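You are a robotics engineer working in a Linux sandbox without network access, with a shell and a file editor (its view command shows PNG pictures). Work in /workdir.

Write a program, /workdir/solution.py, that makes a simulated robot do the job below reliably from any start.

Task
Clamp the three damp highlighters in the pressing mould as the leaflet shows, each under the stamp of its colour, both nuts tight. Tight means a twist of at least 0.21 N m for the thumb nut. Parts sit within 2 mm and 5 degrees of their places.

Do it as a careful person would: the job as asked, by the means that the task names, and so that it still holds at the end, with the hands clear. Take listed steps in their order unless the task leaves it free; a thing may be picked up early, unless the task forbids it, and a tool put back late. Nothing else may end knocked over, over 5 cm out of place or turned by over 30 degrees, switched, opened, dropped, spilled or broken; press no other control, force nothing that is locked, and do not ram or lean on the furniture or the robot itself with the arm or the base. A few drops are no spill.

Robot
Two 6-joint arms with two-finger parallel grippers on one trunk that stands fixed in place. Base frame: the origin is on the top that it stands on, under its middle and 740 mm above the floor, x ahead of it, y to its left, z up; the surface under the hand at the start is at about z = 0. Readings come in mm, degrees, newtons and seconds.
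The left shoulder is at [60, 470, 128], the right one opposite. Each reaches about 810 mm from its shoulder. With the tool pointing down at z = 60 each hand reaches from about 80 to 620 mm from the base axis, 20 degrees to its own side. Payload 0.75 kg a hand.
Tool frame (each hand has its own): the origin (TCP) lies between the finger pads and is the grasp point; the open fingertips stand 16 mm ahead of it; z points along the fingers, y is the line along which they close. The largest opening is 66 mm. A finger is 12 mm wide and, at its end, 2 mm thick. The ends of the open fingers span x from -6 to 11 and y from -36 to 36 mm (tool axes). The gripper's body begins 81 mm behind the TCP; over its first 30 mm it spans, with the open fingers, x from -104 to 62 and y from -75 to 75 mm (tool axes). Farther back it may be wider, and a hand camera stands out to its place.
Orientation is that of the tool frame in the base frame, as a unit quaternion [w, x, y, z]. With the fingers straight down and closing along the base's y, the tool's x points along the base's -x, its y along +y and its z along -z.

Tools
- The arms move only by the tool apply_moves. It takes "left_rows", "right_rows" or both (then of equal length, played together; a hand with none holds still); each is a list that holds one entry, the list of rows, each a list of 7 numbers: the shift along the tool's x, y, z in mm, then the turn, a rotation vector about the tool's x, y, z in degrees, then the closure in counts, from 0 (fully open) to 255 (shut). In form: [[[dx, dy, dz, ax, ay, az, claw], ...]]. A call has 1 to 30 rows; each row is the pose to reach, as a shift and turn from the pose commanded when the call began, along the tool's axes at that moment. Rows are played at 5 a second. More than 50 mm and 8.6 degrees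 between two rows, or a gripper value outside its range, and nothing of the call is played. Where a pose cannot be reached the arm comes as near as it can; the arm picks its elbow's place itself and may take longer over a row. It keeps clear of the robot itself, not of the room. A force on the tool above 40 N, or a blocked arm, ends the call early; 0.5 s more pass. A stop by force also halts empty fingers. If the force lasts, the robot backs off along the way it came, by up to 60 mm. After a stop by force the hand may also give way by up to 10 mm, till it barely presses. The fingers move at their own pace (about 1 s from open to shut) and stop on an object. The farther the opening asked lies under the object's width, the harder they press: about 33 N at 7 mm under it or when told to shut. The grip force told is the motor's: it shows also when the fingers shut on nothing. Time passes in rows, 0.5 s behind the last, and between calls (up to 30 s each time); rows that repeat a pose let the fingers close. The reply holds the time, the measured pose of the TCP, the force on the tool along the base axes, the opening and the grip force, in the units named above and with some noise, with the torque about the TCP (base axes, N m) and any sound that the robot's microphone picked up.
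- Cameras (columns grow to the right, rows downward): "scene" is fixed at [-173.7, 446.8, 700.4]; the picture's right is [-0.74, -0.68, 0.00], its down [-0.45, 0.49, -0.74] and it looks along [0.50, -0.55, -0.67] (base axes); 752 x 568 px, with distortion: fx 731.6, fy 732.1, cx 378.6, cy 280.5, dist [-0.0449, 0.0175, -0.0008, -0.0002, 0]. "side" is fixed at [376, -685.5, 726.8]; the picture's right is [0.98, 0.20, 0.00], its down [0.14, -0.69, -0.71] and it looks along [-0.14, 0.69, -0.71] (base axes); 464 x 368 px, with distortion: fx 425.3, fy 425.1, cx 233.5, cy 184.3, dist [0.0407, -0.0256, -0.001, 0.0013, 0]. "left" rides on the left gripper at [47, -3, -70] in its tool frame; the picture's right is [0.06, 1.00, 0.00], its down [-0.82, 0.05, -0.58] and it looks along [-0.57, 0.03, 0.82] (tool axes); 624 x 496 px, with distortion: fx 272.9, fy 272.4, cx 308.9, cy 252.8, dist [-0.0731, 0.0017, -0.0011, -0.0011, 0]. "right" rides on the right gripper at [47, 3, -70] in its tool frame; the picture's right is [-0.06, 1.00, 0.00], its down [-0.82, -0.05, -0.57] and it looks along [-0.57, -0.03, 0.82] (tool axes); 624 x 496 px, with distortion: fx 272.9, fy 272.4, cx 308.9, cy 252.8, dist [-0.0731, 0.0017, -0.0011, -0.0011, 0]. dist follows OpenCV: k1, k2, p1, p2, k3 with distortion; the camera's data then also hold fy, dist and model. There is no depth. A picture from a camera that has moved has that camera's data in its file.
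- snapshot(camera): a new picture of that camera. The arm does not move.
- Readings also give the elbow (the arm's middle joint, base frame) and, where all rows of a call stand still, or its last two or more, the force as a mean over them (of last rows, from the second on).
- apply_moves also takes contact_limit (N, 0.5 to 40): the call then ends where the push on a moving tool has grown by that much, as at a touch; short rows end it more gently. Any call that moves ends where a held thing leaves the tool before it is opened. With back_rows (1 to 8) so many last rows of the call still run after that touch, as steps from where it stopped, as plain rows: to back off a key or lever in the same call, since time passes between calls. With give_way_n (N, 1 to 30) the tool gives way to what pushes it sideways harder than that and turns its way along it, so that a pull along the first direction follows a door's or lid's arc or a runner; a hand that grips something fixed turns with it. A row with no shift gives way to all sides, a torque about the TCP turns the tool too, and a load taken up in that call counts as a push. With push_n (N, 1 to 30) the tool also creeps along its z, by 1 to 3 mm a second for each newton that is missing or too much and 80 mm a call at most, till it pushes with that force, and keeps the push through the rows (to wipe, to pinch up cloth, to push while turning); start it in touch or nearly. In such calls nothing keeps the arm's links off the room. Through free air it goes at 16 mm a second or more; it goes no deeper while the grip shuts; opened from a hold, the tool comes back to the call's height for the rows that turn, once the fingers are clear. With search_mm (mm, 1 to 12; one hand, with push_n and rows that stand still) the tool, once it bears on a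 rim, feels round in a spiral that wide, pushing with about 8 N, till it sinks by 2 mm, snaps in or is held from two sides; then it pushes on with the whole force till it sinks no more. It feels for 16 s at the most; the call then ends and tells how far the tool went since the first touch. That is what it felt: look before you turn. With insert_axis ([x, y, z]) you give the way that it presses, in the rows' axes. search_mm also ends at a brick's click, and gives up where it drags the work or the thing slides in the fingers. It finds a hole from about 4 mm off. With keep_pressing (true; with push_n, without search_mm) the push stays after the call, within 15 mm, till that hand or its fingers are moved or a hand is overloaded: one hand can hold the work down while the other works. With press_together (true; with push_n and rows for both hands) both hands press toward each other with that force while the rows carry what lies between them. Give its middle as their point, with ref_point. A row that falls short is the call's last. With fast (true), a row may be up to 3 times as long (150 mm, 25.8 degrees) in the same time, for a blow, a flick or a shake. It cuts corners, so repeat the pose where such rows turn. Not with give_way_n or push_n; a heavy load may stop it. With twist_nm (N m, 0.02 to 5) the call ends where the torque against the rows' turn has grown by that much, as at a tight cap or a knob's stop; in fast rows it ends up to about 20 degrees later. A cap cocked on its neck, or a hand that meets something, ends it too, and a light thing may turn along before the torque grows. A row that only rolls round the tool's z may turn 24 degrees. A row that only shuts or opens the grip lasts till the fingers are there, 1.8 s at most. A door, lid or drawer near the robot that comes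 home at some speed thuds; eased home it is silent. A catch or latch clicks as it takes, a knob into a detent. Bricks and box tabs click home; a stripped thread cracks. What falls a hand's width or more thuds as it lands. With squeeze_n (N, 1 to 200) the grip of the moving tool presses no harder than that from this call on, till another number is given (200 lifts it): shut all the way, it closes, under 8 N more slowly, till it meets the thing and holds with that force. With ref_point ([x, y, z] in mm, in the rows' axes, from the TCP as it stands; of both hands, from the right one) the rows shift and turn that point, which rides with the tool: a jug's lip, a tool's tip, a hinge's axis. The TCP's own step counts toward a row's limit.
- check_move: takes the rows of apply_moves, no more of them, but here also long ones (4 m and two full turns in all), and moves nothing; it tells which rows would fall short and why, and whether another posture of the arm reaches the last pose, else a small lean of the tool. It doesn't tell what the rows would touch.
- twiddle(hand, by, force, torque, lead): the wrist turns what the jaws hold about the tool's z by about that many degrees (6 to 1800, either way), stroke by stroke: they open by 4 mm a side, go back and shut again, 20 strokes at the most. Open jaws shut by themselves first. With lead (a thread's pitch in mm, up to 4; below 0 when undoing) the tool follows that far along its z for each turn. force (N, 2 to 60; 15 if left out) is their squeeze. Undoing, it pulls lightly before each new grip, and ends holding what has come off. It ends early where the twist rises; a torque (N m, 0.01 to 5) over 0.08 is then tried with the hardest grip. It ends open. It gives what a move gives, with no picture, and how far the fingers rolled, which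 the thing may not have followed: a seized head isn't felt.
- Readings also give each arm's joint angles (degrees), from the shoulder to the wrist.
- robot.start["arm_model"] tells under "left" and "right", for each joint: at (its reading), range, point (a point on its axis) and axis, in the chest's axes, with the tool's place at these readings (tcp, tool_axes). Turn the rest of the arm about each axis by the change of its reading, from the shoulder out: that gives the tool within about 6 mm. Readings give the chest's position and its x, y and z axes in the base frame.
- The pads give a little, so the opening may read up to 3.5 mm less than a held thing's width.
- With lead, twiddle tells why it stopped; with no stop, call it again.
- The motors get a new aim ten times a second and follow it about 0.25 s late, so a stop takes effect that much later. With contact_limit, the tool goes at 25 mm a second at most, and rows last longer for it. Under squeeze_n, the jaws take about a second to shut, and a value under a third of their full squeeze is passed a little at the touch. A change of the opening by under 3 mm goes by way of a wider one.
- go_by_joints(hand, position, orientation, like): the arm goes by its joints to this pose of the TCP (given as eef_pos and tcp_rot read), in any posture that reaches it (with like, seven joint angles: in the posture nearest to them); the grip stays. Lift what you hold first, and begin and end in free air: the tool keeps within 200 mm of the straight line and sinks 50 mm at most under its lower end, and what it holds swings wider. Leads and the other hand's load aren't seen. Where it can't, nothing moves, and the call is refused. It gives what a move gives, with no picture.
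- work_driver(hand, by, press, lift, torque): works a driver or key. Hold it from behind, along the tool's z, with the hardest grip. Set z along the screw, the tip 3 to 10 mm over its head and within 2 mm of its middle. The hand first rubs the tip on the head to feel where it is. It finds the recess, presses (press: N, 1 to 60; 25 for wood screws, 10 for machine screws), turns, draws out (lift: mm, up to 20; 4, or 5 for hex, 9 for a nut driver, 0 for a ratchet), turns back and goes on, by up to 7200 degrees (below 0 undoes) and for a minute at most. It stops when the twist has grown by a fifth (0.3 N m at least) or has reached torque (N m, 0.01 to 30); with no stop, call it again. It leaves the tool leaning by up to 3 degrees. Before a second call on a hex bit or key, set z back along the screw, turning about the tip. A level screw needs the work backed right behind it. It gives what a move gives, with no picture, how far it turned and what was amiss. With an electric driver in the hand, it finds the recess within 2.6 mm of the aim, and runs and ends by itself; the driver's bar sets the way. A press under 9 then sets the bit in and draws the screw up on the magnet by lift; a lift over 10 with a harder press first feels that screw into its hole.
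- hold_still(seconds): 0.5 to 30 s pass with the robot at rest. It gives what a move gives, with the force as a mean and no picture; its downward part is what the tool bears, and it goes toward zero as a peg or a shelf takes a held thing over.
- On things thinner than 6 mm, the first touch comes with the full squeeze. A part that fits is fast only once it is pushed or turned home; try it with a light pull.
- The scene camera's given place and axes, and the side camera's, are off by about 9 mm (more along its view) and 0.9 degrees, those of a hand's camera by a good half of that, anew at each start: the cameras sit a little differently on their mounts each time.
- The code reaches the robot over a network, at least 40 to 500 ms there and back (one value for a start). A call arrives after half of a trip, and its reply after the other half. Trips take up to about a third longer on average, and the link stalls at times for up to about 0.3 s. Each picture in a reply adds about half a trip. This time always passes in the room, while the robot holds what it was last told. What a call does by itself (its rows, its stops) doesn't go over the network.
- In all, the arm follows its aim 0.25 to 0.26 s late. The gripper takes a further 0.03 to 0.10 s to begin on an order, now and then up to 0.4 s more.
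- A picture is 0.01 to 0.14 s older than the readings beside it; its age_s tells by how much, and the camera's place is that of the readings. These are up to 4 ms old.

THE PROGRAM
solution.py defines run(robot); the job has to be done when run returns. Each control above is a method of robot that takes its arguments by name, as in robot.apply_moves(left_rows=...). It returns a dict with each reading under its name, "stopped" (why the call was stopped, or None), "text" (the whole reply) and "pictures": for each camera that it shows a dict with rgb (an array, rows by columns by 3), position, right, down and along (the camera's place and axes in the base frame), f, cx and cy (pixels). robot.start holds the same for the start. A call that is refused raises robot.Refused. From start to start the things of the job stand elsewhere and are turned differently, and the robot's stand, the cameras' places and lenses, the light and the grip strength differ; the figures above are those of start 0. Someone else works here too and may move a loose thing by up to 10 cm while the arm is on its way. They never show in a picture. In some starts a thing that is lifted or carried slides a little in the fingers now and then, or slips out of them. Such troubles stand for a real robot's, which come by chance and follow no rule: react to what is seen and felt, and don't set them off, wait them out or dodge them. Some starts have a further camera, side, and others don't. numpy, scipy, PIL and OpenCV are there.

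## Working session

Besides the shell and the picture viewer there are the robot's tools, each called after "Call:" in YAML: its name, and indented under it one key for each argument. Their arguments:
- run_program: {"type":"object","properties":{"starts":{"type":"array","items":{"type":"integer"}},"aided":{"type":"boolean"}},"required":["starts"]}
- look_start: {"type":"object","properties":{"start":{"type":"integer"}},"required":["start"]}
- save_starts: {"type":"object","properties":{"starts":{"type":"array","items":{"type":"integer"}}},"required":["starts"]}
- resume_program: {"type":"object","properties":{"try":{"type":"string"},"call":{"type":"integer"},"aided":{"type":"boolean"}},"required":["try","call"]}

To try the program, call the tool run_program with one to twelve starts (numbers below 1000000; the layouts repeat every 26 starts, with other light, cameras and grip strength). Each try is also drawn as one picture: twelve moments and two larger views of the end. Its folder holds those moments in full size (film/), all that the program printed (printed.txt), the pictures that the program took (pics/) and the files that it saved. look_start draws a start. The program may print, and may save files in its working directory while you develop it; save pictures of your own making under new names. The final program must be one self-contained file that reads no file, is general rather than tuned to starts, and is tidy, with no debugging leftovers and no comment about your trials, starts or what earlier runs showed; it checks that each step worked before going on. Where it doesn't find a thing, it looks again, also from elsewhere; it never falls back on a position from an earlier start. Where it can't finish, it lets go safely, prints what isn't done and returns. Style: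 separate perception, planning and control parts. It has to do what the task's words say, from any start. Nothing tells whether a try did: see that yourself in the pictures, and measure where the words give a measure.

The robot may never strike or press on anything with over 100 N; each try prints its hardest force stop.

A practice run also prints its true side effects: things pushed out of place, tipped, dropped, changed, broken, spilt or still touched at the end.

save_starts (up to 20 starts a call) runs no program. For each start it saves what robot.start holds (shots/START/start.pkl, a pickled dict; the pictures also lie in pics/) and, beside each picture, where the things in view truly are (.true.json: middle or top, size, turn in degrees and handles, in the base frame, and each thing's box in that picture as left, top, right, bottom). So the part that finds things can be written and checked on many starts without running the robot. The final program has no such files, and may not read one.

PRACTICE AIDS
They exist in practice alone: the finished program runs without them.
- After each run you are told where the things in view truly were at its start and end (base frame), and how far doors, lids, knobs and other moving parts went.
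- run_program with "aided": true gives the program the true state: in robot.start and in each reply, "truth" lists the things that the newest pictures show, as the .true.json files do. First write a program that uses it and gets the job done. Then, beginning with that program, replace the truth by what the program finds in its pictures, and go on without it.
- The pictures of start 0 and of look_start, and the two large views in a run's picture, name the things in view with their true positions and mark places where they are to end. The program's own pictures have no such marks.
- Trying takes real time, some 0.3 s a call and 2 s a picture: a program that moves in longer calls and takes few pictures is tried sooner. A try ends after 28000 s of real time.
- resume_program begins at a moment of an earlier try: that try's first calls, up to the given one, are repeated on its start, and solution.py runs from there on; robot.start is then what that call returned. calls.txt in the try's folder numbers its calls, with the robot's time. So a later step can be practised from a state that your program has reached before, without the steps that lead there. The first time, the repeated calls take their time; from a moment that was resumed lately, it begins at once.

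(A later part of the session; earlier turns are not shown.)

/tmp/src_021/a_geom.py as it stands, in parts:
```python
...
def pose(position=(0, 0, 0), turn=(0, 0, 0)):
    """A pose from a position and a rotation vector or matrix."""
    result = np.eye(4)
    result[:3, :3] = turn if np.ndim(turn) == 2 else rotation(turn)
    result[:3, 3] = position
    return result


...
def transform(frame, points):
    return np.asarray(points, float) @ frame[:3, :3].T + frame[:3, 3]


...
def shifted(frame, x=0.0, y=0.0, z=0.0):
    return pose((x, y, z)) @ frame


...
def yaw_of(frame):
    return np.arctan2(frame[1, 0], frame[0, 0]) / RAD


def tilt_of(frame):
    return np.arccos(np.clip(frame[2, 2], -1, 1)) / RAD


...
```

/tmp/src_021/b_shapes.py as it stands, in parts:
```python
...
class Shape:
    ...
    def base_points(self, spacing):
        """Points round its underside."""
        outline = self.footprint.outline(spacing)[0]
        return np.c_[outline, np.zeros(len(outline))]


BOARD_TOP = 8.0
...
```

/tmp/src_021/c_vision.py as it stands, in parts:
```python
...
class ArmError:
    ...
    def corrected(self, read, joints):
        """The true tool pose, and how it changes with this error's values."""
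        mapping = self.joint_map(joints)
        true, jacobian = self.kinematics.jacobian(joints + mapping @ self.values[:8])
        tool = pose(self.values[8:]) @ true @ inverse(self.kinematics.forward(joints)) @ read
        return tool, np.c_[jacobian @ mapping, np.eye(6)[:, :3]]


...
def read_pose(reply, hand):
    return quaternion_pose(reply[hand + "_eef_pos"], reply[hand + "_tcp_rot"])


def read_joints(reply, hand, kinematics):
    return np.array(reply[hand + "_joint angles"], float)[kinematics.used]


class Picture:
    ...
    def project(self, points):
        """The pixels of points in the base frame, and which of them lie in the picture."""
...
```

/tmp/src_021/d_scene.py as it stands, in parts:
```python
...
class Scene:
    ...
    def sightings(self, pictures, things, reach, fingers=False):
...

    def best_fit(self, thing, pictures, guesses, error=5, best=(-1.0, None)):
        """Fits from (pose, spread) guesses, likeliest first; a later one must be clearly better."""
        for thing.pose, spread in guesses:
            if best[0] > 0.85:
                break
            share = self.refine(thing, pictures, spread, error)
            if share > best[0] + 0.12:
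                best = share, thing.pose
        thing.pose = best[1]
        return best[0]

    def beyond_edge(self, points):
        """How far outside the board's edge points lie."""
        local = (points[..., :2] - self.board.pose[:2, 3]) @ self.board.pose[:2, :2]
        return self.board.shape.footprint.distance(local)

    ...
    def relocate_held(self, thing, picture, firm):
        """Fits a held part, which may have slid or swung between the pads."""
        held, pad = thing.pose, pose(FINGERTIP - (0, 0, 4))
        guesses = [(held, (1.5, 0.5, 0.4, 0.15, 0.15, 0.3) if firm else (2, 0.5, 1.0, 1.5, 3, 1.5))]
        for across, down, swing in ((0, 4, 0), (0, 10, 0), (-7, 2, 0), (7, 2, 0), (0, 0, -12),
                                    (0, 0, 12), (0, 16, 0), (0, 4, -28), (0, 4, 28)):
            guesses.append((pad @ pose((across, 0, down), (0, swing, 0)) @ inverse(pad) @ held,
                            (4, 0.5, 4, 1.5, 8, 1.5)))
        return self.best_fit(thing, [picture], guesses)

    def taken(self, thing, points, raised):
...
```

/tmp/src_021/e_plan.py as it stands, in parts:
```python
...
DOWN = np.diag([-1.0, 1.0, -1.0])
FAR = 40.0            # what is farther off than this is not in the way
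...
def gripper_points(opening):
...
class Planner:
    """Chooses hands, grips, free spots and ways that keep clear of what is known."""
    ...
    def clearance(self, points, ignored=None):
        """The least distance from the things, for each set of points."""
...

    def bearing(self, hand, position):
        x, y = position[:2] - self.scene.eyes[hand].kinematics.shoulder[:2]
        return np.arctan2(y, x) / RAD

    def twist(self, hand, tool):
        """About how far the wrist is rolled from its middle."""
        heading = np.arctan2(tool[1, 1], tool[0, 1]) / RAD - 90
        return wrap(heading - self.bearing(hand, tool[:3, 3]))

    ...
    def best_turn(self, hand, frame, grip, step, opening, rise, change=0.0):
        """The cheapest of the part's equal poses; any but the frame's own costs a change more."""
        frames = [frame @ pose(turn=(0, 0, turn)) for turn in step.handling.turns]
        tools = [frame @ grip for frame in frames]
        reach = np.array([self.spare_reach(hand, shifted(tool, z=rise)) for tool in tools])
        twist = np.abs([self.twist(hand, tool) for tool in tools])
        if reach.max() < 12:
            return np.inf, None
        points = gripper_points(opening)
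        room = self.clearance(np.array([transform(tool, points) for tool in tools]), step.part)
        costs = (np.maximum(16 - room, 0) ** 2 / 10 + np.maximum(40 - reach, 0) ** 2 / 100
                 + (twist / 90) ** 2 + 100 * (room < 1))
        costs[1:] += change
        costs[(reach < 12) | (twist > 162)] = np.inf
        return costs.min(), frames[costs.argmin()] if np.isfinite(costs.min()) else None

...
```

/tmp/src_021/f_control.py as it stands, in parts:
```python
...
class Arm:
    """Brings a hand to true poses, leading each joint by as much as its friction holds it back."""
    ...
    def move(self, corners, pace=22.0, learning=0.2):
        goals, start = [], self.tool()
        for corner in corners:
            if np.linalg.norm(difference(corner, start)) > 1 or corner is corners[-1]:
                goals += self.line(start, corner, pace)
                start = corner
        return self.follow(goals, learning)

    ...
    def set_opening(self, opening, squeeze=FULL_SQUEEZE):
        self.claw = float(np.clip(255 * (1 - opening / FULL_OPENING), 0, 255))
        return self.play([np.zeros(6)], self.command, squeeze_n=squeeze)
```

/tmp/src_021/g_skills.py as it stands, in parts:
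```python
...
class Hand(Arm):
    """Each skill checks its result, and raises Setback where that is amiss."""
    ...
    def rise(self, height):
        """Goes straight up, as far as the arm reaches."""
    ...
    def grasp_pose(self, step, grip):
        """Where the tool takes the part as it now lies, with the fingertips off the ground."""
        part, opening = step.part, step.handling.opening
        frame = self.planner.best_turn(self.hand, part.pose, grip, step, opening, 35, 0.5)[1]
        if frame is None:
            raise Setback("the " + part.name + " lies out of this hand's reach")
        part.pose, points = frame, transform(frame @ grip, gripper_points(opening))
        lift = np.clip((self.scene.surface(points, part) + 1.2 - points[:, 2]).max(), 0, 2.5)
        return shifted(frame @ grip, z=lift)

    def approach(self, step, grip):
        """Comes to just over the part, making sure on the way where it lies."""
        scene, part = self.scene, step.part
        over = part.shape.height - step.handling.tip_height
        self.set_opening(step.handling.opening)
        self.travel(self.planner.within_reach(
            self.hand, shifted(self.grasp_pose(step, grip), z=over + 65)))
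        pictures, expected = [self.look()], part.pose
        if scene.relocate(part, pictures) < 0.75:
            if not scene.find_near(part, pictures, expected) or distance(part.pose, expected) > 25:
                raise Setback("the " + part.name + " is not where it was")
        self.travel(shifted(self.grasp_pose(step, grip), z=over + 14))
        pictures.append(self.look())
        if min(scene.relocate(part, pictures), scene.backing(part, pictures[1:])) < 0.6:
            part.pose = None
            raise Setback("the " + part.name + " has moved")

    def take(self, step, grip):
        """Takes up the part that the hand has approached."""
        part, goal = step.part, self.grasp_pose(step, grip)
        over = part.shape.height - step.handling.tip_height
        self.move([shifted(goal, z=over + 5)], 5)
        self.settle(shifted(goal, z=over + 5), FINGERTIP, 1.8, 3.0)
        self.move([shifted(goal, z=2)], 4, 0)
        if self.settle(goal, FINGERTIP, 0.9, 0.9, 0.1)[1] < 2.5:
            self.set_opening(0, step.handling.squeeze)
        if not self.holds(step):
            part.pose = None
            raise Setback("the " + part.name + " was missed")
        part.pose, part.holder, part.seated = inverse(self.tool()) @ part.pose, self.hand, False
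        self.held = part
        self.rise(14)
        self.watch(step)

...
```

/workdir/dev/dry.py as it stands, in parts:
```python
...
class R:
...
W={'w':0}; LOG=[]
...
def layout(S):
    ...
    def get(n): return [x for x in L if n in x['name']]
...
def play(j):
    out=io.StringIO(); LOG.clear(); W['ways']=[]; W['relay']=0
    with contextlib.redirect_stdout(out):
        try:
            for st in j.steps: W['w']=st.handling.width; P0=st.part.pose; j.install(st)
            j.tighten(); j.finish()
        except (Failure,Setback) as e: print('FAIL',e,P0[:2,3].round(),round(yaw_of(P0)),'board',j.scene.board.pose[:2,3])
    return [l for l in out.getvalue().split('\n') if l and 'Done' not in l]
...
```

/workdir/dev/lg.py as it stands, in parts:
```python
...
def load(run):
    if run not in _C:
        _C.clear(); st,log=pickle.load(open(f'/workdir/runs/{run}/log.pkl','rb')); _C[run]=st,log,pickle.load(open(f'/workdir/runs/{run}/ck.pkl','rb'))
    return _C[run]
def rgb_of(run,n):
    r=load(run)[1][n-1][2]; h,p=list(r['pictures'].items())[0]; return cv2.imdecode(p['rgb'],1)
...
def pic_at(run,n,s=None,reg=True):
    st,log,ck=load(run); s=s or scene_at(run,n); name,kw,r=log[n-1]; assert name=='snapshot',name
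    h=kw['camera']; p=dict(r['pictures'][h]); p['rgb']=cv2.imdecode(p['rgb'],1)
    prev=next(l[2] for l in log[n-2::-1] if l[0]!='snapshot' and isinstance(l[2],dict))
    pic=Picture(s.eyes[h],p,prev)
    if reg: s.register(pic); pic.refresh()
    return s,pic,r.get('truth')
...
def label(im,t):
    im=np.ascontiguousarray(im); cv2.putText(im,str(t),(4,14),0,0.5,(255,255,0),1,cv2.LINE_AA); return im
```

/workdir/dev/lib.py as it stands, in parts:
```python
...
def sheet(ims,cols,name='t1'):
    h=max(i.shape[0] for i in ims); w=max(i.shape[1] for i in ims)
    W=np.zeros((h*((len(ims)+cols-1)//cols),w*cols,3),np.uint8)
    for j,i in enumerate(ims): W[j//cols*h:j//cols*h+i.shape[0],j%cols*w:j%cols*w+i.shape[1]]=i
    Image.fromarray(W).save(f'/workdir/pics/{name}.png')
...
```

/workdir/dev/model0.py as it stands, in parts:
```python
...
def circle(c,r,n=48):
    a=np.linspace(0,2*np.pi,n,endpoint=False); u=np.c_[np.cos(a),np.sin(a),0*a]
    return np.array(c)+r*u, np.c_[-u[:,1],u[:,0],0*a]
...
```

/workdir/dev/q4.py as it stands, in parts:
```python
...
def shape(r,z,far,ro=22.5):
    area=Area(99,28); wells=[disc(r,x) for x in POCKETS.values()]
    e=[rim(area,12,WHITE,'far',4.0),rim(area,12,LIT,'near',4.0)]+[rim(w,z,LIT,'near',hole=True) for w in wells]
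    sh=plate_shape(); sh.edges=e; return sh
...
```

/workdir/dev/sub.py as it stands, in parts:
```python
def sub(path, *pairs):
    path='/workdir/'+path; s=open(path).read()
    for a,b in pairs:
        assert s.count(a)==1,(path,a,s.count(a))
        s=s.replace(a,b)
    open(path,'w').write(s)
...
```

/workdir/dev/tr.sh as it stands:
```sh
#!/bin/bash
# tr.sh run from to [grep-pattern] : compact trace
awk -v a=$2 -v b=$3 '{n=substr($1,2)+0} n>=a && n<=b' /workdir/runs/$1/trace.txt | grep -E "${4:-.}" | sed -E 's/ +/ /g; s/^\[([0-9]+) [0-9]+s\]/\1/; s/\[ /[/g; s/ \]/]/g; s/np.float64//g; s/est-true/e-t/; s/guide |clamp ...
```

```bash
cd /workdir; for a in "124 141 172" "123 294 338" "127 237 256"; do set -- $a; echo == $1; W=170 dev/tr.sh 021_start$1 $2 $3 | cut -c1-150; done
```

```text
== 124
141 SEATED gold stamp True ([0.17, 0.03], 'in mould [-52.1 0.2 21.5]', (0.0)) | true rel [0. 52. -1.] tilt 0
141 === STEP 5 rose stamp cpu 26.37
141 choose rose stamp right lean 0 spot None
143 move right 18 [401.5 -322.1 114.1] err [-0.8 -0.3 -2. -0.1 0.4 0.1] F [-1.2, -0.2, -0.3]
144 reloc rose stamp 0.95 [398.9 -322.8 -0.] yaw 0.1 tilt [-0.1 0.3] | e-t [-1.1 -4.7 -0.] ttilt 0 tz [0.0, 32.0]
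145 move right 3 [401.9 -322.7 63.3] err [-1.4 -1.1 -0.7 -0.3 0.1 0.1] F [0.7, 0.4, 2.5]
146 reloc rose stamp 0.93 [399. -322.8 0.2] yaw 0.0 tilt [-0.1 0.4] | e-t [-1. -4.7 0.2] ttilt 0 tz [0.0, 32.0]
147 move right 2 [402. -322.6 54.5] err [0.4 -0.2 -0.5 -0.3 -0. 0.1] F [-0.1, 0.0, 2.0]
148 move right 7 [402. -322.6 32.] err [-0.4 0.2 -0. 0.2 0.3 -0.] F [-0.1, 1.4, 1.7]
149 nudge right True err [-0.9 -0.6 -1.2] [-0. 0.6 0.1] F [-2.5, -0.7, 0.7]
150 nudge right True err [-0.4 0.4 0.6] [0.3 0.5 -0.2] F [0.8, 0.3, -1.5]
152 move right 2 [401.9 -322.1 45.2] err [0.4 0.1 0.5 0. -0.1 -0.2] F [-0.5, -0.6, -3.2]
153 held rose stamp 0.97 [-3.3 -0.1 -30.5] yaw 0.4 tilt [-0.4 0.4] w 20.60 | e-t [-1.2 -4.6 0.3] ttilt 0 tz [15.0, 47.0]
154 move right 27 [300.7 -11.6 80.6] err [-0. 0.6 -0.9 -0.1 0.1 -0.1] F [3.3, 7.5, -0.7]
155 held rose stamp 0.38 [2.8 -0.1 -36.] yaw 0.3 tilt [-4.2 0.2] w 20.60 | e-t [-4.3 -6.3 1.9] ttilt 62 tz [29.0, 87.0]
155 SETBACK the rose stamp has shifted in the fingers
156 move right 25 [190. -251.9 58.1] err [-0.9 -1. -0.6 -0.2 0.1 -0.2] F [1.2, 0.4, 1.4]
157 held rose stamp 0.64 [14. -0.2 -36.1] yaw 0.4 tilt [-32.5 -0.4] w 20.70 | e-t [-1.9 -4.9 -0.1] ttilt 54 tz [5.0, 63.0]
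158 move right 9 [194.2 -243.8 49.7] err [0.1 -0.4 3.6 -0.2 0. 0.2] F [-2.3, -1.7, 6.6]
159 nudge right True err [-1.1 -2.1 4.9] [-0.9 0.4 -0.] F [-1.5, -4.2, 15.3]
160 nudge right True err [-1.1 -2.2 4.7] [-0.9 0.4 -0.] F [-2.2, -4.7, 16.0]
161 nudge right True err [-1. -2.1 4.7] [-0.9 0.4 -0.] F [-1.8, -2.3, 16.1]
162 nudge right True err [-1. -2.1 4.6] [-0.9 0.4 -0.] F [-1.5, -2.2, 14.7]
163 nudge right True err [-1. -2.1 4.6] [-0.9 0.4 -0.] F [-0.9, -1.5, 15.7]
164 nudge right True err [-1. -2.1 4.6] [-0.9 0.4 -0.] F [-0.9, -1.7, 13.3]
165 nudge right True err [-0.9 -2.1 4.6] [-0.9 0.4 -0.] F [-1.2, -1.7, 13.2]
166 nudge right True err [-0.9 -2.1 4.6] [-0.9 0.4 -0.] F [-1.4, -2.9, 15.7]
167 nudge right True err [-0.9 -2.1 4.5] [-0.9 0.4 -0.] F [-0.9, -2.6, 15.2]
168 nudge right True err [-0.9 -2.1 4.5] [-0.9 0.4 -0.] F [-1.0, -1.0, 14.0]
168 UNSETTLED [2.3 4.5] 3.00 1.20
170 move right 6 [194.4 -244.1 90.6] err [-1.4 -1.7 -1. -0.5 0.2 0.1] F [-0.3, -1.3, -2.2]
171 reloc rose stamp 0.03 [190.4 -253.6 12.8] yaw 59.3 tilt [0. 0.] | e-t [-12.6 -25.6 4.8] ttilt 0 tz [8.0, 40.0]
171 SETBACK the rose stamp does not lie where it was put
== 123
294 SEATED bar True ([0.68, -0.84], 'in mould [-0.7 -0.1 52.6]', (0.8)) | true rel [0. -1. 20.] tilt 0
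294 === STEP 8 nut cpu 33.91
294 choose nut right lean 0 spot [251.8 -21.8]
296 move right 14 [290.1 -361.7 101.3] err [-1.3 1.2 -2.1 0.2 0.1 0.] F [0.2, 0.0, 1.7]
297 reloc nut 1.00 [290.5 -360.1 -0.2] yaw 0.1 tilt [0.1 0.] | e-t [3.5 -2.1 -0.7] ttilt 0 tz [0.0, 17.0]
298 move right 4 [290.5 -360.1 50.6] err [-1. 2.1 -0.6 0. 0.1 0.3] F [1.4, 0.4, 2.6]
299 reloc nut 0.99 [290.5 -360.2 -0.8] yaw 0.0 tilt [-0. -0.1] | e-t [3.5 -2.2 -1.3] ttilt 0 tz [0.0, 17.0]
300 move right 3 [290.5 -360.2 41.] err [0.2 0.1 -0.4 -0.1 0.2 -0.1] F [0.1, 0.1, 2.6]
301 move right 5 [290.5 -360.2 25.] err [0.3 0. 0.6 0. 0.3 0.1] F [-2.0, -2.1, 13.8]
302 nudge right True err [0.2 0.2 2.6] [0.1 0.2 0.1] F [-5.9, -5.1, 13.5]
303 nudge right True err [0.2 0.3 2.5] [0.1 0.2 0.1] F [-6.0, -4.9, 17.0]
304 nudge right True err [0.3 0.3 2.5] [0.1 0.2 0.1] F [-6.0, -4.3, 19.8]
305 nudge right True err [0.3 0.4 2.5] [0.1 0.2 0.1] F [-8.2, -4.6, 20.3]
306 nudge right True err [0.4 0.4 2.5] [0.1 0.2 0.1] F [-7.6, -3.4, 17.7]
307 nudge right True err [0.4 0.3 2.5] [0.1 0.2 0.1] F [-7.7, -4.6, 14.9]
308 nudge right True err [0.5 0.3 2.5] [0.1 0.2 0.1] F [-5.9, -3.4, 19.4]
309 nudge right True err [0.5 0.3 2.5] [0.1 0.2 0.1] F [-6.8, -3.8, 19.1]
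310 nudge right True err [0.5 0.4 2.5] [0.1 0.2 0.1] F [-6.3, -4.9, 19.2]
311 nudge right True err [0.6 0.4 2.6] [0.1 0.2 0.1] F [-5.4, -5.4, 15.1]
311 UNSETTLED [0.7 2.6] 0.90 0.90
311 SETBACK the nut was missed
313 move right 13 [291.2 -359.9 130.] err [0.5 -0.4 -0.3 -0.2 -0.1 -0.4] F [0.8, 0.3, -3.4]
314 move right 8 [273.6 -368.9 165.] err [-0.2 -0.6 -0.2 0.3 -0.3 0.] F [3.9, 2.5, 0.5]
315 find nut (False,) [290.4 -360.1 -1.9] yaw -0.1 tilt [1.3 0.2] | e-t [3.6 -2. -2.4] ttilt 0 tz [0.0, 17.0]
315 choose nut right lean 0 spot [251.7 -21.8]
317 move right 8 [290.9 -360. 99.9] err [1.6 0.2 0.2 0. 0.1 0.2] F [0.6, 0.6, 2.5]
318 reloc nut 0.98 [290.1 -360.2 -0.1] yaw -0.1 tilt [0. -0.1] | e-t [3.1 -2.2 -0.6] ttilt 0 tz [0.0, 17.0]
319 move right 3 [290.1 -360.3 50.7] err [0.2 1.5 -1.2 -0.1 0.2 0.1] F [1.1, 0.1, 2.9]
320 reloc nut 0.98 [290.2 -360.3 -0.6] yaw -0.1 tilt [0. -0.2] | e-t [3.2 -2.3 -1.1] ttilt 0 tz [0.0, 17.0]
321 move right 2 [290.2 -360.4 41.2] err [0.1 0.5 -1.7 0.3 -0.1 0.1] F [1.2, -0.2, 2.0]
322 move right 5 [290.2 -360.4 25.2] err [-0.8 -0.1 0.3 0.1 0.3 0.1] F [-0.9, -0.3, 8.7]
323 nudge right True err [-0.7 0.3 2.2] [0.2 0.3 0.5] F [-7.3, -4.1, 14.5]
324 nudge right True err [-0.6 0.3 2.2] [0.1 0.2 0.6] F [-6.9, -4.1, 16.5]
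325 nudge right True err [-0.6 0.3 2.1] [0.2 0.1 0.6] F [-8.6, -4.2, 21.8]
326 nudge right True err [-0.5 0.2 2.2] [0.1 0.2 0.7] F [-7.8, -4.5, 19.3]
327 nudge right True err [-0.5 0.2 2.2] [0.1 0.2 0.7] F [-7.7, -2.6, 17.3]
328 nudge right True err [-0.4 0.2 2.2] [0.1 0.2 0.7] F [-8.0, -3.6, 17.5]
329 nudge right True err [-0.4 0.2 2.2] [0.1 0.2 0.7] F [-4.4, -2.7, 18.4]
330 nudge right True err [-0.4 0.2 2.2] [0.1 0.2 0.6] F [-5.0, -3.0, 18.4]
331 nudge right True err [-0.3 0.2 2.2] [0.1 0.1 0.6] F [-5.6, -2.1, 18.4]
332 nudge right True err [-0.3 0.2 2.2] [0. 0.1 0.6] F [-5.3, -2.9, 17.7]
332 UNSETTLED [0.7 2.2] 0.90 0.90
334 move right 2 [289.9 -356.4 39.4] err [-0.1 -2. -0.9 0. 0.1 -0.] F [0.4, 0.6, -4.4]
335 held nut 0.30 [7.2 -4.2 -23.7] yaw 0.2 tilt [3.1 0.9] w 28.20 | e-t [10.5 -6.5 2.3] ttilt 0 tz [13.0, 30.0]
335 SETBACK the nut has shifted in the fingers
336 move right 15 [244.4 -147.2 45.3] err [-1.5 1.8 -0.1 0. -0.2 -0.4] F [-2.0, -4.6, 0.0]
337 held nut 0.15 [7.4 -4.3 -23.6] yaw 0.2 tilt [3.1 0.9] w 28.20 | e-t [8.8 2.9 2.1] ttilt 3 tz [19.0, 38.0]
338 move right 3 [244.3 -147.3 35.3] err [-2.1 0.2 -0.4 -0.2 -0.1 0.3] F [0.3, 1.5, 2.1]
== 127
237 SEATED bronze stamp True ([0.35, 0.02], 'in mould [52. 0.3 21.5]', (0.1)) | true rel [0. -52. -1.] tilt 0
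237 === STEP 7 bar cpu 34.70
237 choose bar right lean 0 spot None
239 move right 14 [262.1 -316.6 92.9] err [1.3 2. 1.2 0.2 -0.1 -0.2] F [-0.4, -0.2, 2.2]
240 reloc bar 1.00 [259.4 -314.4 -0.5] yaw -1.3 tilt [-0.1 -0.] | e-t [-0.6 0.6 -0.5] ttilt 0 tz [0.0, 10.0]
241 move right 4 [262.3 -314.5 41.3] err [0.7 -0.6 -2.2 -0. -0.1 -0.2] F [0.5, 0.3, 2.4]
242 reloc bar 1.00 [259.5 -314.5 -0.3] yaw -1.3 tilt [-0. 0.] | e-t [-0.5 0.5 -0.3] ttilt 0 tz [0.0, 10.0]
243 move right 2 [262.5 -314.6 32.3] err [-0.7 1. -1.6 -0.1 0. 0.2] F [0.5, -0.1, 2.6]
244 move right 3 [262.5 -314.6 21.5] err [-0.5 0.8 1.5 -0.2 0. 0.2] F [-2.5, 0.2, 9.5]
245 nudge right True err [-0.4 0.7 3.3] [-0. 0. 0.1] F [-5.5, -3.2, 13.0]
246 nudge right True err [-0.4 0.8 3.3] [-0. 0. 0.2] F [-6.1, -3.6, 14.5]
247 nudge right True err [-0.3 0.9 3.2] [-0. 0. 0.2] F [-5.5, -4.7, 13.8]
248 nudge right True err [-0.3 0.9 3.2] [-0. 0. 0.2] F [-3.3, -3.8, 15.2]
249 nudge right True err [-0.3 0.9 3.2] [-0. 0. 0.2] F [-4.5, -5.5, 14.6]
250 nudge right True err [-0.3 1. 3.2] [-0. 0. 0.2] F [-6.0, -5.3, 14.6]
251 nudge right True err [-0.2 1. 3.2] [-0. 0. 0.2] F [-3.6, -4.4, 16.1]
252 nudge right True err [-0.2 1. 3.2] [-0. 0. 0.2] F [-3.1, -4.2, 15.6]
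253 nudge right True err [-0.2 1. 3.2] [-0. 0. 0.2] F [-6.5, -4.5, 14.8]
254 nudge right True err [-0.2 0.9 3.2] [-0. 0. 0.2] F [-4.3, -2.6, 16.7]
254 UNSETTLED [0.9 3.2] 0.90 0.90
254 SETBACK the bar was missed
256 move right 13 [262.4 -313.7 130.] err [-0.4 -1.3 -1.3 -0.1 0.1 0.3] F [-0.5, -0.1, -2.0]
```

```bash
cd /workdir; cat > /tmp/x.py <<'EOF'
exec(open('/workdir/dev/lg.py').read())
ims=[]
for run,n,m,op in (('021_start123',299,310,46),('021_start127',242,253,44)):
    s,pic,T=pic_at(run,n); st,log,ck=load(run); r=log[m-1][2]; e=s.eyes['right']
    tool=e.error.corrected(read_pose(r,'right'),read_joints(r,'right',e.kinematics))[0]
    pts=transform(tool,gripper_points(op)); k=pts[:,2]<16
    print('board',s.board.pose[:3,3],yaw_of(s.board.pose),[x for x in T if 'board' in x['name']], r['right_gripper_width'])
    print(np.c_[pts[k],s.beyond_edge(pts[k])].round(1))
    im=pic.rgb.copy(); sg=s.sightings([pic],[s.board],2)[0]
    for q in pic.project(sg.points)[0]: cv2.circle(im,tuple(q.astype(int).tolist()),1,(0,255,0),-1)
    ims.append(label(im,run))
sheet(ims,2)
EOF
python3 /tmp/x.py
```

```text
board [351.93 -61.41  -0.  ] 90.19548785428911 [{'name': 'grey work board', 'centre': [350.0, -60.0, 8.0], 'size': [560.0, 280.0, 15.0], 'yaw': -90.0, 'tilt': 0, 'foot_top_z': [0.0, 15.0]}] 44.9
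[[ 291.6 -336.9    7.9   -4.7]
 [ 288.1 -336.9    7.9   -4.7]
 [ 284.6 -337.     8.    -4.7]
 [ 281.1 -337.     8.    -4.7]
 [ 291.6 -334.9    7.9   -6.7]
 [ 288.1 -334.9    7.9   -6.7]
 [ 284.6 -335.     8.    -6.7]
 [ 281.1 -335.     8.    -6.7]
 [ 293.9 -336.9   14.9   -4.7]
 [ 289.1 -337.    14.9   -4.7]
 [ 284.2 -337.    15.    -4.7]
 [ 279.3 -337.    15.    -4.7]
 [ 293.9 -331.8   14.9   -9.8]
 [ 289.  -331.8   14.9   -9.8]
 [ 284.2 -331.8   15.    -9.8]
 [ 279.3 -331.8   15.    -9.8]
 [ 291.7 -382.9    7.8   41.3]
 [ 288.2 -382.9    7.8   41.3]
 [ 284.7 -383.     7.8   41.3]
 [ 281.2 -383.     7.9   41.3]
 [ 291.8 -384.9    7.8   43.3]
 [ 288.3 -384.9    7.8   43.3]
 [ 284.8 -385.     7.8   43.3]
 [ 281.3 -385.     7.8   43.3]
 [ 294.1 -382.9   14.8   41.3]
 [ 289.2 -383.    14.8   41.3]
 [ 284.3 -383.    14.8   41.3]
 [ 279.5 -383.    14.9   41.3]
 [ 294.1 -388.1   14.8   46.5]
 [ 289.2 -388.1   14.8   46.5]
 [ 284.4 -388.1   14.8   46.5]
 [ 279.5 -388.1   14.8   46.5]]
board [352.03 -10.06  -0.  ] 89.69072652577765 [{'name': 'grey work board', 'centre': [350.0, -10.0, 8.0], 'size': [560.0, 280.0, 15.0], 'yaw': -90.0, 'tilt': 0, 'foot_top_z': [0.0, 15.0]}] 43.3
[[ 263.8 -291.9    5.7    2.3]
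 [ 260.3 -291.8    5.7    2.2]
 [ 256.8 -291.7    5.7    2.2]
 [ 253.3 -291.7    5.7    2.1]
 [ 263.8 -289.9    5.7    0.3]
 [ 260.3 -289.8    5.7    0.2]
 [ 256.8 -289.7    5.7    0.2]
 [ 253.3 -289.7    5.7    0.1]
 [ 266.1 -291.9   12.7    2.3]
 [ 261.2 -291.8   12.7    2.2]
 [ 256.3 -291.7   12.7    2.2]
 [ 251.4 -291.6   12.7    2.1]
 [ 266.2 -286.8   12.7   -2.8]
 [ 261.3 -286.7   12.7   -2.9]
 [ 256.4 -286.6   12.7   -3. ]
 [ 251.6 -286.5   12.7   -3.1]
 [ 262.8 -335.9    5.8   46.3]
 [ 259.3 -335.8    5.8   46.2]
 [ 255.8 -335.7    5.8   46.2]
 [ 252.3 -335.6    5.8   46.1]
 [ 262.8 -337.9    5.8   48.3]
 [ 259.3 -337.8    5.8   48.2]
 [ 255.8 -337.7    5.8   48.2]
 [ 252.3 -337.6    5.8   48.1]
 [ 265.1 -335.9   12.8   46.3]
 [ 260.2 -335.8   12.8   46.2]
 [ 255.4 -335.7   12.8   46.2]
 [ 250.5 -335.6   12.8   46.1]
 [ 265.  -341.1   12.8   51.5]
 [ 260.1 -341.    12.8   51.4]
 [ 255.3 -340.9   12.8   51.3]
 [ 250.4 -340.7   12.8   51.2]]
```

View /workdir/pics/t1.png

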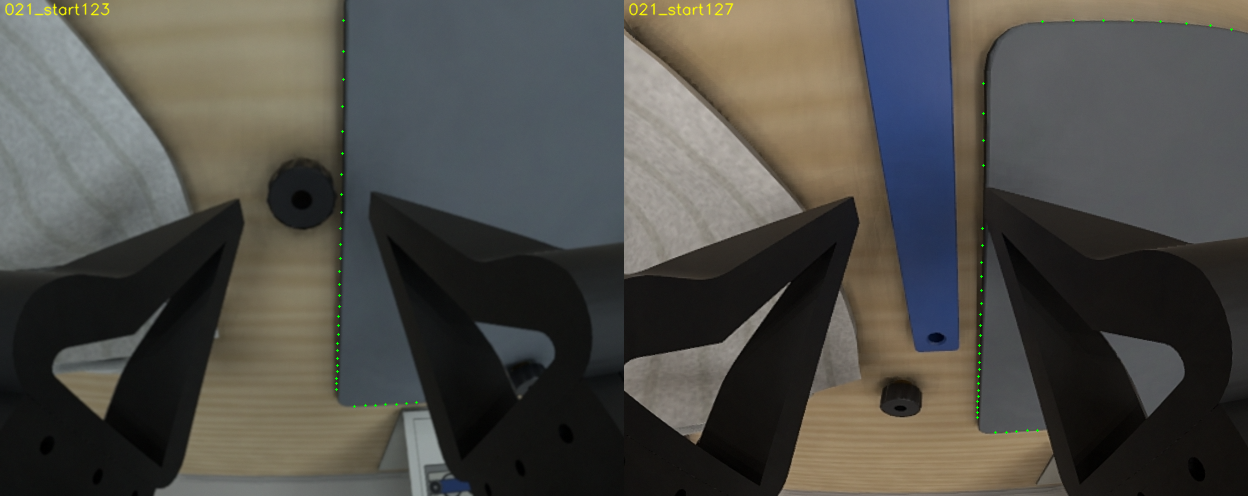

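```bash
cd /workdir; cat > /tmp/x.py <<'EOF'
exec(open('/workdir/dev/lg.py').read())
run='021_start124'
s,pic,T=pic_at(run,153); st,log,ck=load(run); P=Planner(s); e=s.eyes['right']
for c in ('gold',): pass
t=s.stamps['rose']; t.holder='right'; t.pose=pose(turn=DOWN)@pose((-3.3,-0.1,-30.5))
r=log[151][2]; tool=e.error.corrected(read_pose(r,'right'),read_joints(r,'right',e.kinematics))[0]
o=t.shape.base_points(3)
for row in log[153][1]['right_rows'][0]:
    Q=tool@pose(row[:3],row[3:6]); pts=transform(Q@t.pose,o)
    print((Q@t.pose)[:3,3].round(), round(yaw_of(Q@pose(turn=DOWN))), P.clearance(pts[None]).round(1), end=' | ')
print(); print(log[153][2]['text'].split('right_eef')[1][:300]); print([ (x['name'],x['centre']) for x in log[154][2]['truth'] if 'centre' in x])
sheet([label(rgb_of(run,n),n) for n in (153,155)],2)
EOF
python3 /tmp/x.py
```

```text
[ 399. -322.   24.] -1 [40.] | [ 394. -312.   12.] 1 [40.] | [ 393. -300.   12.] 2 [40.] | [ 392. -287.   12.] 4 [40.] | [ 391. -272.   12.] 6 [40.] | [ 390. -255.   12.] 8 [40.] | [ 389. -235.   13.] 10 [40.] | [ 387. -214.   13.] 13 [40.] | [ 385. -190.   14.] 15 [40.] | [ 384. -167.   14.] 17 [40.] | [ 382. -143.   15.] 19 [28.8] | [ 380. -120.   15.] 21 [21.] | [378. -98.  16.] 23 [19.] | [377. -79.  16.] 24 [17.3] | [375. -61.  17.] 25 [15.7] | [374. -47.  17.] 26 [14.4] | [373. -34.  18.] 27 [13.2] | [372. -22.  18.] 28 [12.2] | [371. -12.  18.] 28 [11.2] | [375. -10.  55.] 28 [34.5] | [375. -11.  69.] 28 [40.] | [363. -12.  64.] 28 [32.5] | [344. -11.  64.] 28 [27.5] | [322. -11.  65.] 28 [24.] | [304. -11.  65.] 28 [18.8] | [292. -11.  65.] 28 [18.7] | [292. -11.  65.] 28 [18.7] | [292. -11.  65.] 28 [18.7] | 
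_pos: [297.3, -4.6, 76.9]
right_tcp_rot: [0.011, -0.249, 0.968, -0.007]
right_contact_force: [3.3, 7.5, -0.7]
right_moment: [-0.1, 0.01, 0.02]
right_gripper_width: 20.6
right_grip_force: 22.1
right_joint angles: [63.5, 36.7, 0.0, 64.1, -1.5, 79.1, 34.8]
right_elbow: [160.8, -267.8, 332.2]
right join
[('damp gold pan', [295.0, 42.0, 26.0]), ('gold stamp', [295.0, 42.0, 45.0]), ('damp rose pan', [295.0, -10.0, 26.0]), ('rose stamp', [306.0, -4.0, 58.0]), ('damp bronze pan', [295.0, -61.0, 26.0]), ('bronze stamp', [90.0, 35.0, 16.0]), ('guide plate', [294.0, -10.0, 30.0]), ('clamp bar', [206.0, 4.0, 13.0]), ('thumb nut', [260.0, -152.0, 17.0]), ('thumb nut', [162.0, -188.0, 17.0]), ('mould base', [295.0, -10.0, 46.0]), ('grey work board', [300.0, -10.0, 8.0]), ('mould leaflet', [559.0, -14.0, 133.0]), ('white wash cloth', [255.0, -442.0, 19.0])]
```

View /workdir/pics/t1.png

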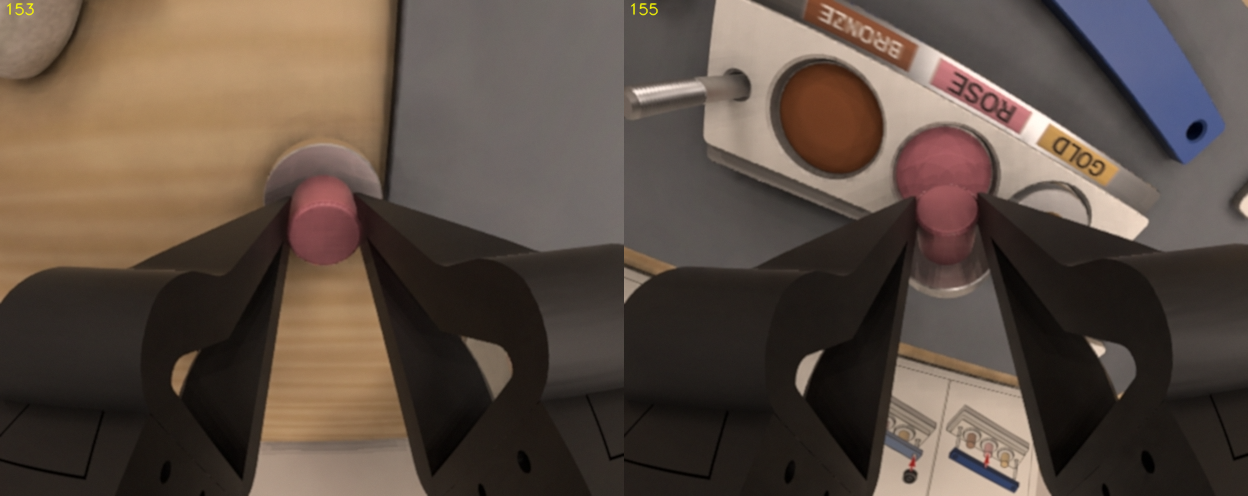

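```bash
cd /workdir; cat > /tmp/e.py <<'EOF'
exec(open('/workdir/dev/sub.py').read())
sub('src/e_plan.py',
('''    def bearing(self, hand, position):
''','''    def room(self, tools, opening, part):
        """For each tool pose, how far the fingertips and the rest of the hand keep from things."""
        local = gripper_points(opening)
        points = np.array([transform(tool, local) for tool in tools])
        tips, rest = points[:, local[:, 2] > 5], points[:, local[:, 2] <= 5]
        from_board = np.where(tips[..., 2] < BOARD_TOP, self.scene.beyond_edge(tips), FAR)
        return np.array([np.clip(from_board.min(1), 0, self.clearance(tips, part)),
                         self.clearance(rest, part)])

    def opening_for(self, step, tool):
        """The opening on the way down: the usual one, or less where the fingertips need room."""
        openings = np.linspace(step.handling.opening, step.handling.width + 8, 3)
        rooms = [min(self.room([tool], opening, step.part).min(), 5) for opening in openings]
        return openings[np.argmax(rooms + 0.1 * openings)]

    def bearing(self, hand, position):
'''),
('''        points = gripper_points(opening)
        room = self.clearance(np.array([transform(tool, points) for tool in tools]), step.part)
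        costs = (np.maximum(16 - room, 0) ** 2 / 10 + np.maximum(40 - reach, 0) ** 2 / 100
                 + (twist / 90) ** 2 + 100 * (room < 1))
''','''        room = self.room(tools, opening, step.part)
        crowding = (np.maximum(16 - room, 0) ** 2 / 10 + 100 * (room < 1)).sum(0)
        costs = crowding + np.maximum(40 - reach, 0) ** 2 / 100 + (twist / 90) ** 2
'''))
sub('src/g_skills.py',
('''        part.pose, points = frame, transform(frame @ grip, gripper_points(opening))
''','''        opening = self.planner.opening_for(step, frame @ grip)
        part.pose, points = frame, transform(frame @ grip, gripper_points(opening))
'''),
('''        over = part.shape.height - step.handling.tip_height
        self.move([shifted(goal, z=over + 5)], 5)
''','''        over = part.shape.height - step.handling.tip_height
        opening = self.planner.opening_for(step, part.pose @ grip)
        if opening < step.handling.opening:
            self.set_opening(opening)
        self.move([shifted(goal, z=over + 5)], 5)
'''),
('''        self.held = part
        self.rise(14)
''','''        part.pose[1, 3], self.held = 0.0, part   # the pads have centred it
        self.rise(14)
'''))
sub('src/d_scene.py',
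('''    def best_fit(self, thing, pictures, guesses, error=5, best=(-1.0, None)):''',
 '''    def best_fit(self, thing, pictures, guesses, error=5, best=(-1.0, None), enough=0.85):'''),
('''            if best[0] > 0.85:
''','''            if best[0] > enough:
'''),
('''        return self.best_fit(thing, [picture], guesses)
''','''        return self.best_fit(thing, [picture], guesses, enough=0.72 if firm else 0.85)
'''))
EOF
python3 /tmp/e.py; ./build.sh; sed -n 1,13p dev/lib.py
cat > dev/dry2.py <<'EOF'
src=open('/workdir/dev/dry.py').read().split("if __name__")[0]
exec(src)
REC=[]
_oso=Arm.set_opening
_ot=Hand.take; _ol=Hand.let_go
def rooms(s,step,op):
    local=gripper_points(op); pts=transform(s.P,local); tips=local[:,2]>5
    edge=np.where(pts[tips][:,2]<BOARD_TOP,s.scene.beyond_edge(pts[tips]),40).min()
    return int(min(edge,s.planner.clearance(pts[tips][None],step.part)[0])),int(s.planner.clearance(pts[~tips][None],step.part)[0])
_or=Hand.rise
def _so2(s,o,sq=0):
    if o==0 and W.get('step') is not None: REC.append(('take',W['step'].part.name,s.hand[0],round(tilt_of(s.P@pose(turn=DOWN))),round(s.planner.twist(s.hand,s.P)),round(s.O),rooms(s,W['step'],s.O)))
    _oso(s,o,sq)
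Arm.set_opening=_so2
def _t(s,step,grip): W['step']=step; _ot(s,step,grip); W['step']=None
Hand.take=_t
_oi=Hand.insert
def _i(s,step): _oi(s,step); REC.append(('seat',step.part.name,s.hand[0],round(tilt_of(s.P@pose(turn=DOWN))),round(s.planner.twist(s.hand,s.P)),0,rooms(s,step,step.handling.width+9)))
Hand.insert=_i
out={}
for k in range(26):
    j=layout(k)
    if j is None: continue
    REC.clear(); r=play(j); out[k]=list(REC)
    if r or LOG: print(k,r,LOG[:3])
pickle.dump(out,open(sys.argv[1],'wb'))
EOF
python3 dev/dry2.py /tmp/new.pkl; mv src /tmp/src_new; cp -r /tmp/src_021 src; ./build.sh; python3 dev/dry2.py /tmp/old.pkl; rm -r src; mv /tmp/src_new src; ./build.sh
python3 - <<'EOF'
import pickle,collections
o,n=[pickle.load(open(f'/tmp/{x}.pkl','rb')) for x in('old','new')]
print(len(o))
for tag,d in(('old',o),('new',n)):
    print(tag,'takes',sum(r[0]=='take' for v in d.values() for r in v))
    print(' seat rest<6',collections.Counter((r[1],r[2],r[3],r[6]) for v in d.values() for r in v if r[0]=='seat' and r[6][1]<6))
    print(' take tight',[(k,)+r[1:] for k,v in d.items() for r in v if r[0]=='take' and min(r[6])<5])
    print(' seats',sorted(collections.Counter((r[1][:11],r[2],r[3],r[4]//15*15) for v in d.values() for r in v if r[0]=='seat' and 'nut' not in r[1] and 'bar' not in r[1] and 'plate' not in r[1]).items()))
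EOF
```

```text
2229 solution.py
import glob,pickle,time,sys,json,os
for _f in sorted(glob.glob('/workdir/src/*.py')): exec(compile(open(_f).read(),_f,'exec'))
from PIL import Image
np.set_printoptions(suppress=True,precision=2,linewidth=220)
def overlay(pic,things,others=(),sc=1.0,reach=3,gamma=True):
    im=np.clip(pic.rgb/pic.eye.grey*95,0,255).astype(np.uint8)
    im=cv2.resize(im,None,fx=sc,fy=sc,interpolation=cv2.INTER_CUBIC)
    for t in things:
        if t.pose is None: continue
        s=sight(pic,t,[o for o in others if o is not t and o.pose is not None],reach)
        for u,e in zip(pic.project(s.points)[0],s.errors):
            cv2.circle(im,tuple(np.round(((u+.5)*sc-.5)*16).astype(int)),14,(0,255,0) if abs(e)<1.2 else (255,255,0) if np.isfinite(e) else (255,0,0),-1,cv2.LINE_AA,4)
    return im
2211 solution.py
2229 solution.py
26
old takes 294
 seat rest<6 Counter({('bronze pan', 'r', 8, (2, 0)): 4, ('bronze pan', 'r', 0, (3, 1)): 2, ('bronze pan', 'r', 8, (2, 5)): 1})
 take tight [(9, 'clamp bar', 'r', 0, -10, 44, (3, 15)), (19, 'first nut', 'r', 0, -10, 46, (-6, 40)), (23, 'clamp bar', 'r', 0, -38, 44, (0, 40))]
 seats [(('bronze pan', 'l', 8, 0), 17), (('bronze pan', 'r', 0, -15), 2), (('bronze pan', 'r', 0, 0), 2), (('bronze pan', 'r', 8, -15), 4), (('bronze pan', 'r', 8, 0), 1), (('bronze stam', 'l', 8, 0), 1), (('bronze stam', 'l', 16, 0), 1), (('bronze stam', 'r', 0, -15), 6), (('bronze stam', 'r', 0, 0), 16), (('bronze stam', 'r', 8, 15), 2), (('gold pan', 'l', 0, -15), 8), (('gold pan', 'l', 0, 0), 18), (('gold stamp', 'l', 0, -15), 2), (('gold stamp', 'l', 0, 0), 1), (('gold stamp', 'r', 0, -15), 1), (('gold stamp', 'r', 0, 0), 6), (('gold stamp', 'r', 0, 60), 16), (('rose pan', 'l', 0, -15), 2), (('rose pan', 'l', 0, 0), 17), (('rose pan', 'l',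 8, 0), 7), (('rose stamp', 'r', 0, -15), 17), (('rose stamp', 'r', 0, 0), 9)]
new takes 295
 seat rest<6 Counter()
 take tight []
 seats [(('bronze pan', 'l', 8, -15), 17), (('bronze pan', 'r', 0, 15), 4), (('bronze pan', 'r', 8, -120), 3), (('bronze pan', 'r', 8, 0), 1), (('bronze pan', 'r', 8, 15), 1), (('bronze stam', 'l', 8, 0), 1), (('bronze stam', 'l', 16, -15), 1), (('bronze stam', 'r', 0, 30), 22), (('bronze stam', 'r', 8, 30), 2), (('gold pan', 'l', 0, -30), 8), (('gold pan', 'l', 0, -15), 18), (('gold stamp', 'l', 0, -45), 2), (('gold stamp', 'l', 0, -30), 1), (('gold stamp', 'r', 0, 15), 17), (('gold stamp', 'r', 0, 30), 6), (('rose pan', 'l', 0, -15), 2), (('rose pan', 'l', 0, 0), 17), (('rose pan', 'l', 8, 0), 6), (('rose pan', 'r', 0, 0), 1), (('rose stamp', 'r', 0, -15), 17), (('rose stamp', 'r', 0, 0), 9)]
```

```bash
cd /workdir; python3 - <<'EOF'
import pickle,collections
o,n=[pickle.load(open(f'/tmp/{x}.pkl','rb')) for x in('old','new')]
for k in o:
    a,b=[[r[:4] for r in d[k]] for d in(o,n)]
    if a!=b: print(k,[r for r in o[k] if r[:4] not in b],[r for r in n[k] if r[:4] not in a])
print([ (k,r) for k in n for r in n[k] if r[1]=='bronze pan' and r[2]=='r'])
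EOF
(timeout 500 python3 dev/dry.py d 0 70 > /tmp/d1.txt &  timeout 500 python3 dev/dry.py d 70 140 > /tmp/d2.txt; wait); cat /tmp/d1.txt /tmp/d2.txt
```

```text
0 [('take', 'guide plate', 'r', 7, 36, 66, (24, 19)), ('seat', 'guide plate', 'r', 7, 27, 0, (1, 11))] [('take', 'guide plate', 'r', 0, -143, 66, (24, 20)), ('seat', 'guide plate', 'r', 0, 27, 0, (2, 16))]
3 [('take', 'guide plate', 'r', 7, 36, 66, (24, 19)), ('seat', 'guide plate', 'r', 7, 27, 0, (1, 11))] [('take', 'guide plate', 'r', 0, -143, 66, (24, 20)), ('seat', 'guide plate', 'r', 0, 27, 0, (2, 16))]
5 [('take', 'guide plate', 'r', 7, 36, 66, (24, 19)), ('seat', 'guide plate', 'r', 7, 27, 0, (1, 11))] [('take', 'guide plate', 'r', 0, -143, 66, (24, 20)), ('seat', 'guide plate', 'r', 0, 27, 0, (2, 16))]
6 [('take', 'guide plate', 'r', 7, 36, 66, (24, 19)), ('seat', 'guide plate', 'r', 7, 27, 0, (1, 11))] [('take', 'guide plate', 'r', 0, -143, 66, (24, 20)), ('seat', 'guide plate', 'r', 0, 27, 0, (2, 16))]
7 [('take', 'guide plate', 'r', 7, 36, 66, (24, 19)), ('seat', 'guide plate', 'r', 7, 27, 0, (1, 11))] [('take', 'guide plate', 'r', 0, -143, 66, (24, 20)), ('seat', 'guide plate', 'r', 0, 27, 0, (2, 16))]
8 [('take', 'guide plate', 'r', 7, 36, 66, (24, 19)), ('seat', 'guide plate', 'r', 7, 27, 0, (1, 11))] [('take', 'guide plate', 'r', 0, -143, 66, (24, 20)), ('seat', 'guide plate', 'r', 0, 27, 0, (2, 16))]
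9 [('take', 'guide plate', 'r', 7, 36, 66, (24, 19)), ('seat', 'guide plate', 'r', 7, 27, 0, (1, 11))] [('take', 'guide plate', 'r', 0, -143, 66, (24, 20)), ('seat', 'guide plate', 'r', 0, 27, 0, (2, 16))]
11 [('take', 'guide plate', 'r', 7, 36, 66, (24, 19)), ('seat', 'guide plate', 'r', 7, 27, 0, (1, 11))] [('take', 'guide plate', 'r', 0, -143, 66, (24, 20)), ('seat', 'guide plate', 'r', 0, 27, 0, (2, 16))]
12 [('take', 'guide plate', 'r', 7, 36, 66, (24, 19)), ('seat', 'guide plate', 'r', 7, 27, 0, (1, 11))] [('take', 'guide plate', 'r', 0, -143, 66, (24, 20)), ('seat', 'guide plate', 'r', 0, 27, 0, (2, 16))]
13 [('take', 'guide plate', 'l', 7, -46, 66, (36, 30)), ('seat', 'guide plate', 'l', 7, -26, 0, (1, 11))] [('take', 'guide plate', 'l', 0, 134, 66, (36, 29)), ('seat', 'guide plate', 'l', 0, -26, 0, (2, 16))]
14 [('take', 'guide plate', 'r', 7, 36, 66, (24, 19)), ('seat', 'guide plate', 'r', 7, 27, 0, (1, 11))] [('take', 'guide plate', 'r', 0, -143, 66, (24, 20)), ('seat', 'guide plate', 'r', 0, 27, 0, (2, 16))]
17 [('take', 'rose pan', 'l', 8, -1, 58, (13, 21)), ('seat', 'rose pan', 'l', 8, 2, 0, (2, 15))] [('take', 'rose pan', 'l', 0, -1, 58, (13, 22)), ('take', 'rose pan', 'r', 0, -8, 58, (18, 15)), ('seat', 'rose pan', 'r', 0, 5, 0, (3, 18))]
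18 [('take', 'guide plate', 'r', 7, 36, 66, (24, 19)), ('seat', 'guide plate', 'r', 7, 27, 0, (1, 11))] [('take', 'guide plate', 'r', 0, -143, 66, (24, 20)), ('seat', 'guide plate', 'r', 0, 27, 0, (2, 16))]
20 [('take', 'guide plate', 'r', 7, 36, 66, (24, 19)), ('seat', 'guide plate', 'r', 7, 27, 0, (1, 11))] [('take', 'guide plate', 'r', 0, -143, 66, (24, 20)), ('seat', 'guide plate', 'r', 0, 27, 0, (2, 16))]
22 [('take', 'guide plate', 'r', 7, 36, 66, (24, 19)), ('seat', 'guide plate', 'r', 7, 27, 0, (1, 11))] [('take', 'guide plate', 'r', 0, -143, 66, (24, 20)), ('seat', 'guide plate', 'r', 0, 27, 0, (2, 16))]
24 [('take', 'guide plate', 'r', 7, 36, 66, (24, 19)), ('seat', 'guide plate', 'r', 7, 27, 0, (1, 11))] [('take', 'guide plate', 'r', 0, -143, 66, (24, 20)), ('seat', 'guide plate', 'r', 0, 27, 0, (2, 16))]
[(1, ('take', 'bronze pan', 'r', 0, -8, 58, (20, 15))), (1, ('seat', 'bronze pan', 'r', 0, 20, 0, (3, 16))), (2, ('take', 'bronze pan', 'r', 8, 3, 58, (24, 23))), (2, ('seat', 'bronze pan', 'r', 8, -111, 0, (2, 15))), (10, ('take', 'bronze pan', 'r', 8, -155, 58, (15, 9))), (10, ('seat', 'bronze pan', 'r', 8, 8, 0, (3, 16))), (15, ('take', 'bronze pan', 'r', 8, 3, 58, (24, 23))), (15, ('seat', 'bronze pan', 'r', 8, -111, 0, (2, 15))), (17, ('take', 'bronze pan', 'r', 0, -8, 58, (18, 15))), (17, ('seat', 'bronze pan', 'r', 0, 23, 0, (3, 16))), (19, ('take', 'bronze pan', 'r', 0, 4, 58, (24, 23))), (19, ('seat', 'bronze pan', 'r', 0, 23, 0, (3, 16))), (21, ('take', 'bronze pan', 'r', 8, -25, 58, (27, 20))), (21, ('seat', 'bronze pan', 'r', 8, 18, 0, (2, 13))), (23, ('take', 'bronze pan', 'r', 0, -10, 58, (20, 15))), (23, ('seat', 'bronze pan', 'r', 0, 20, 0, (3, 16))), (25, ('take', 'bronze pan', 'r', 8, 3, 58, (24, 23))), (25, ('seat', 'bronze pan', 'r', 8, -111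, 0, (2, 15)))]
```

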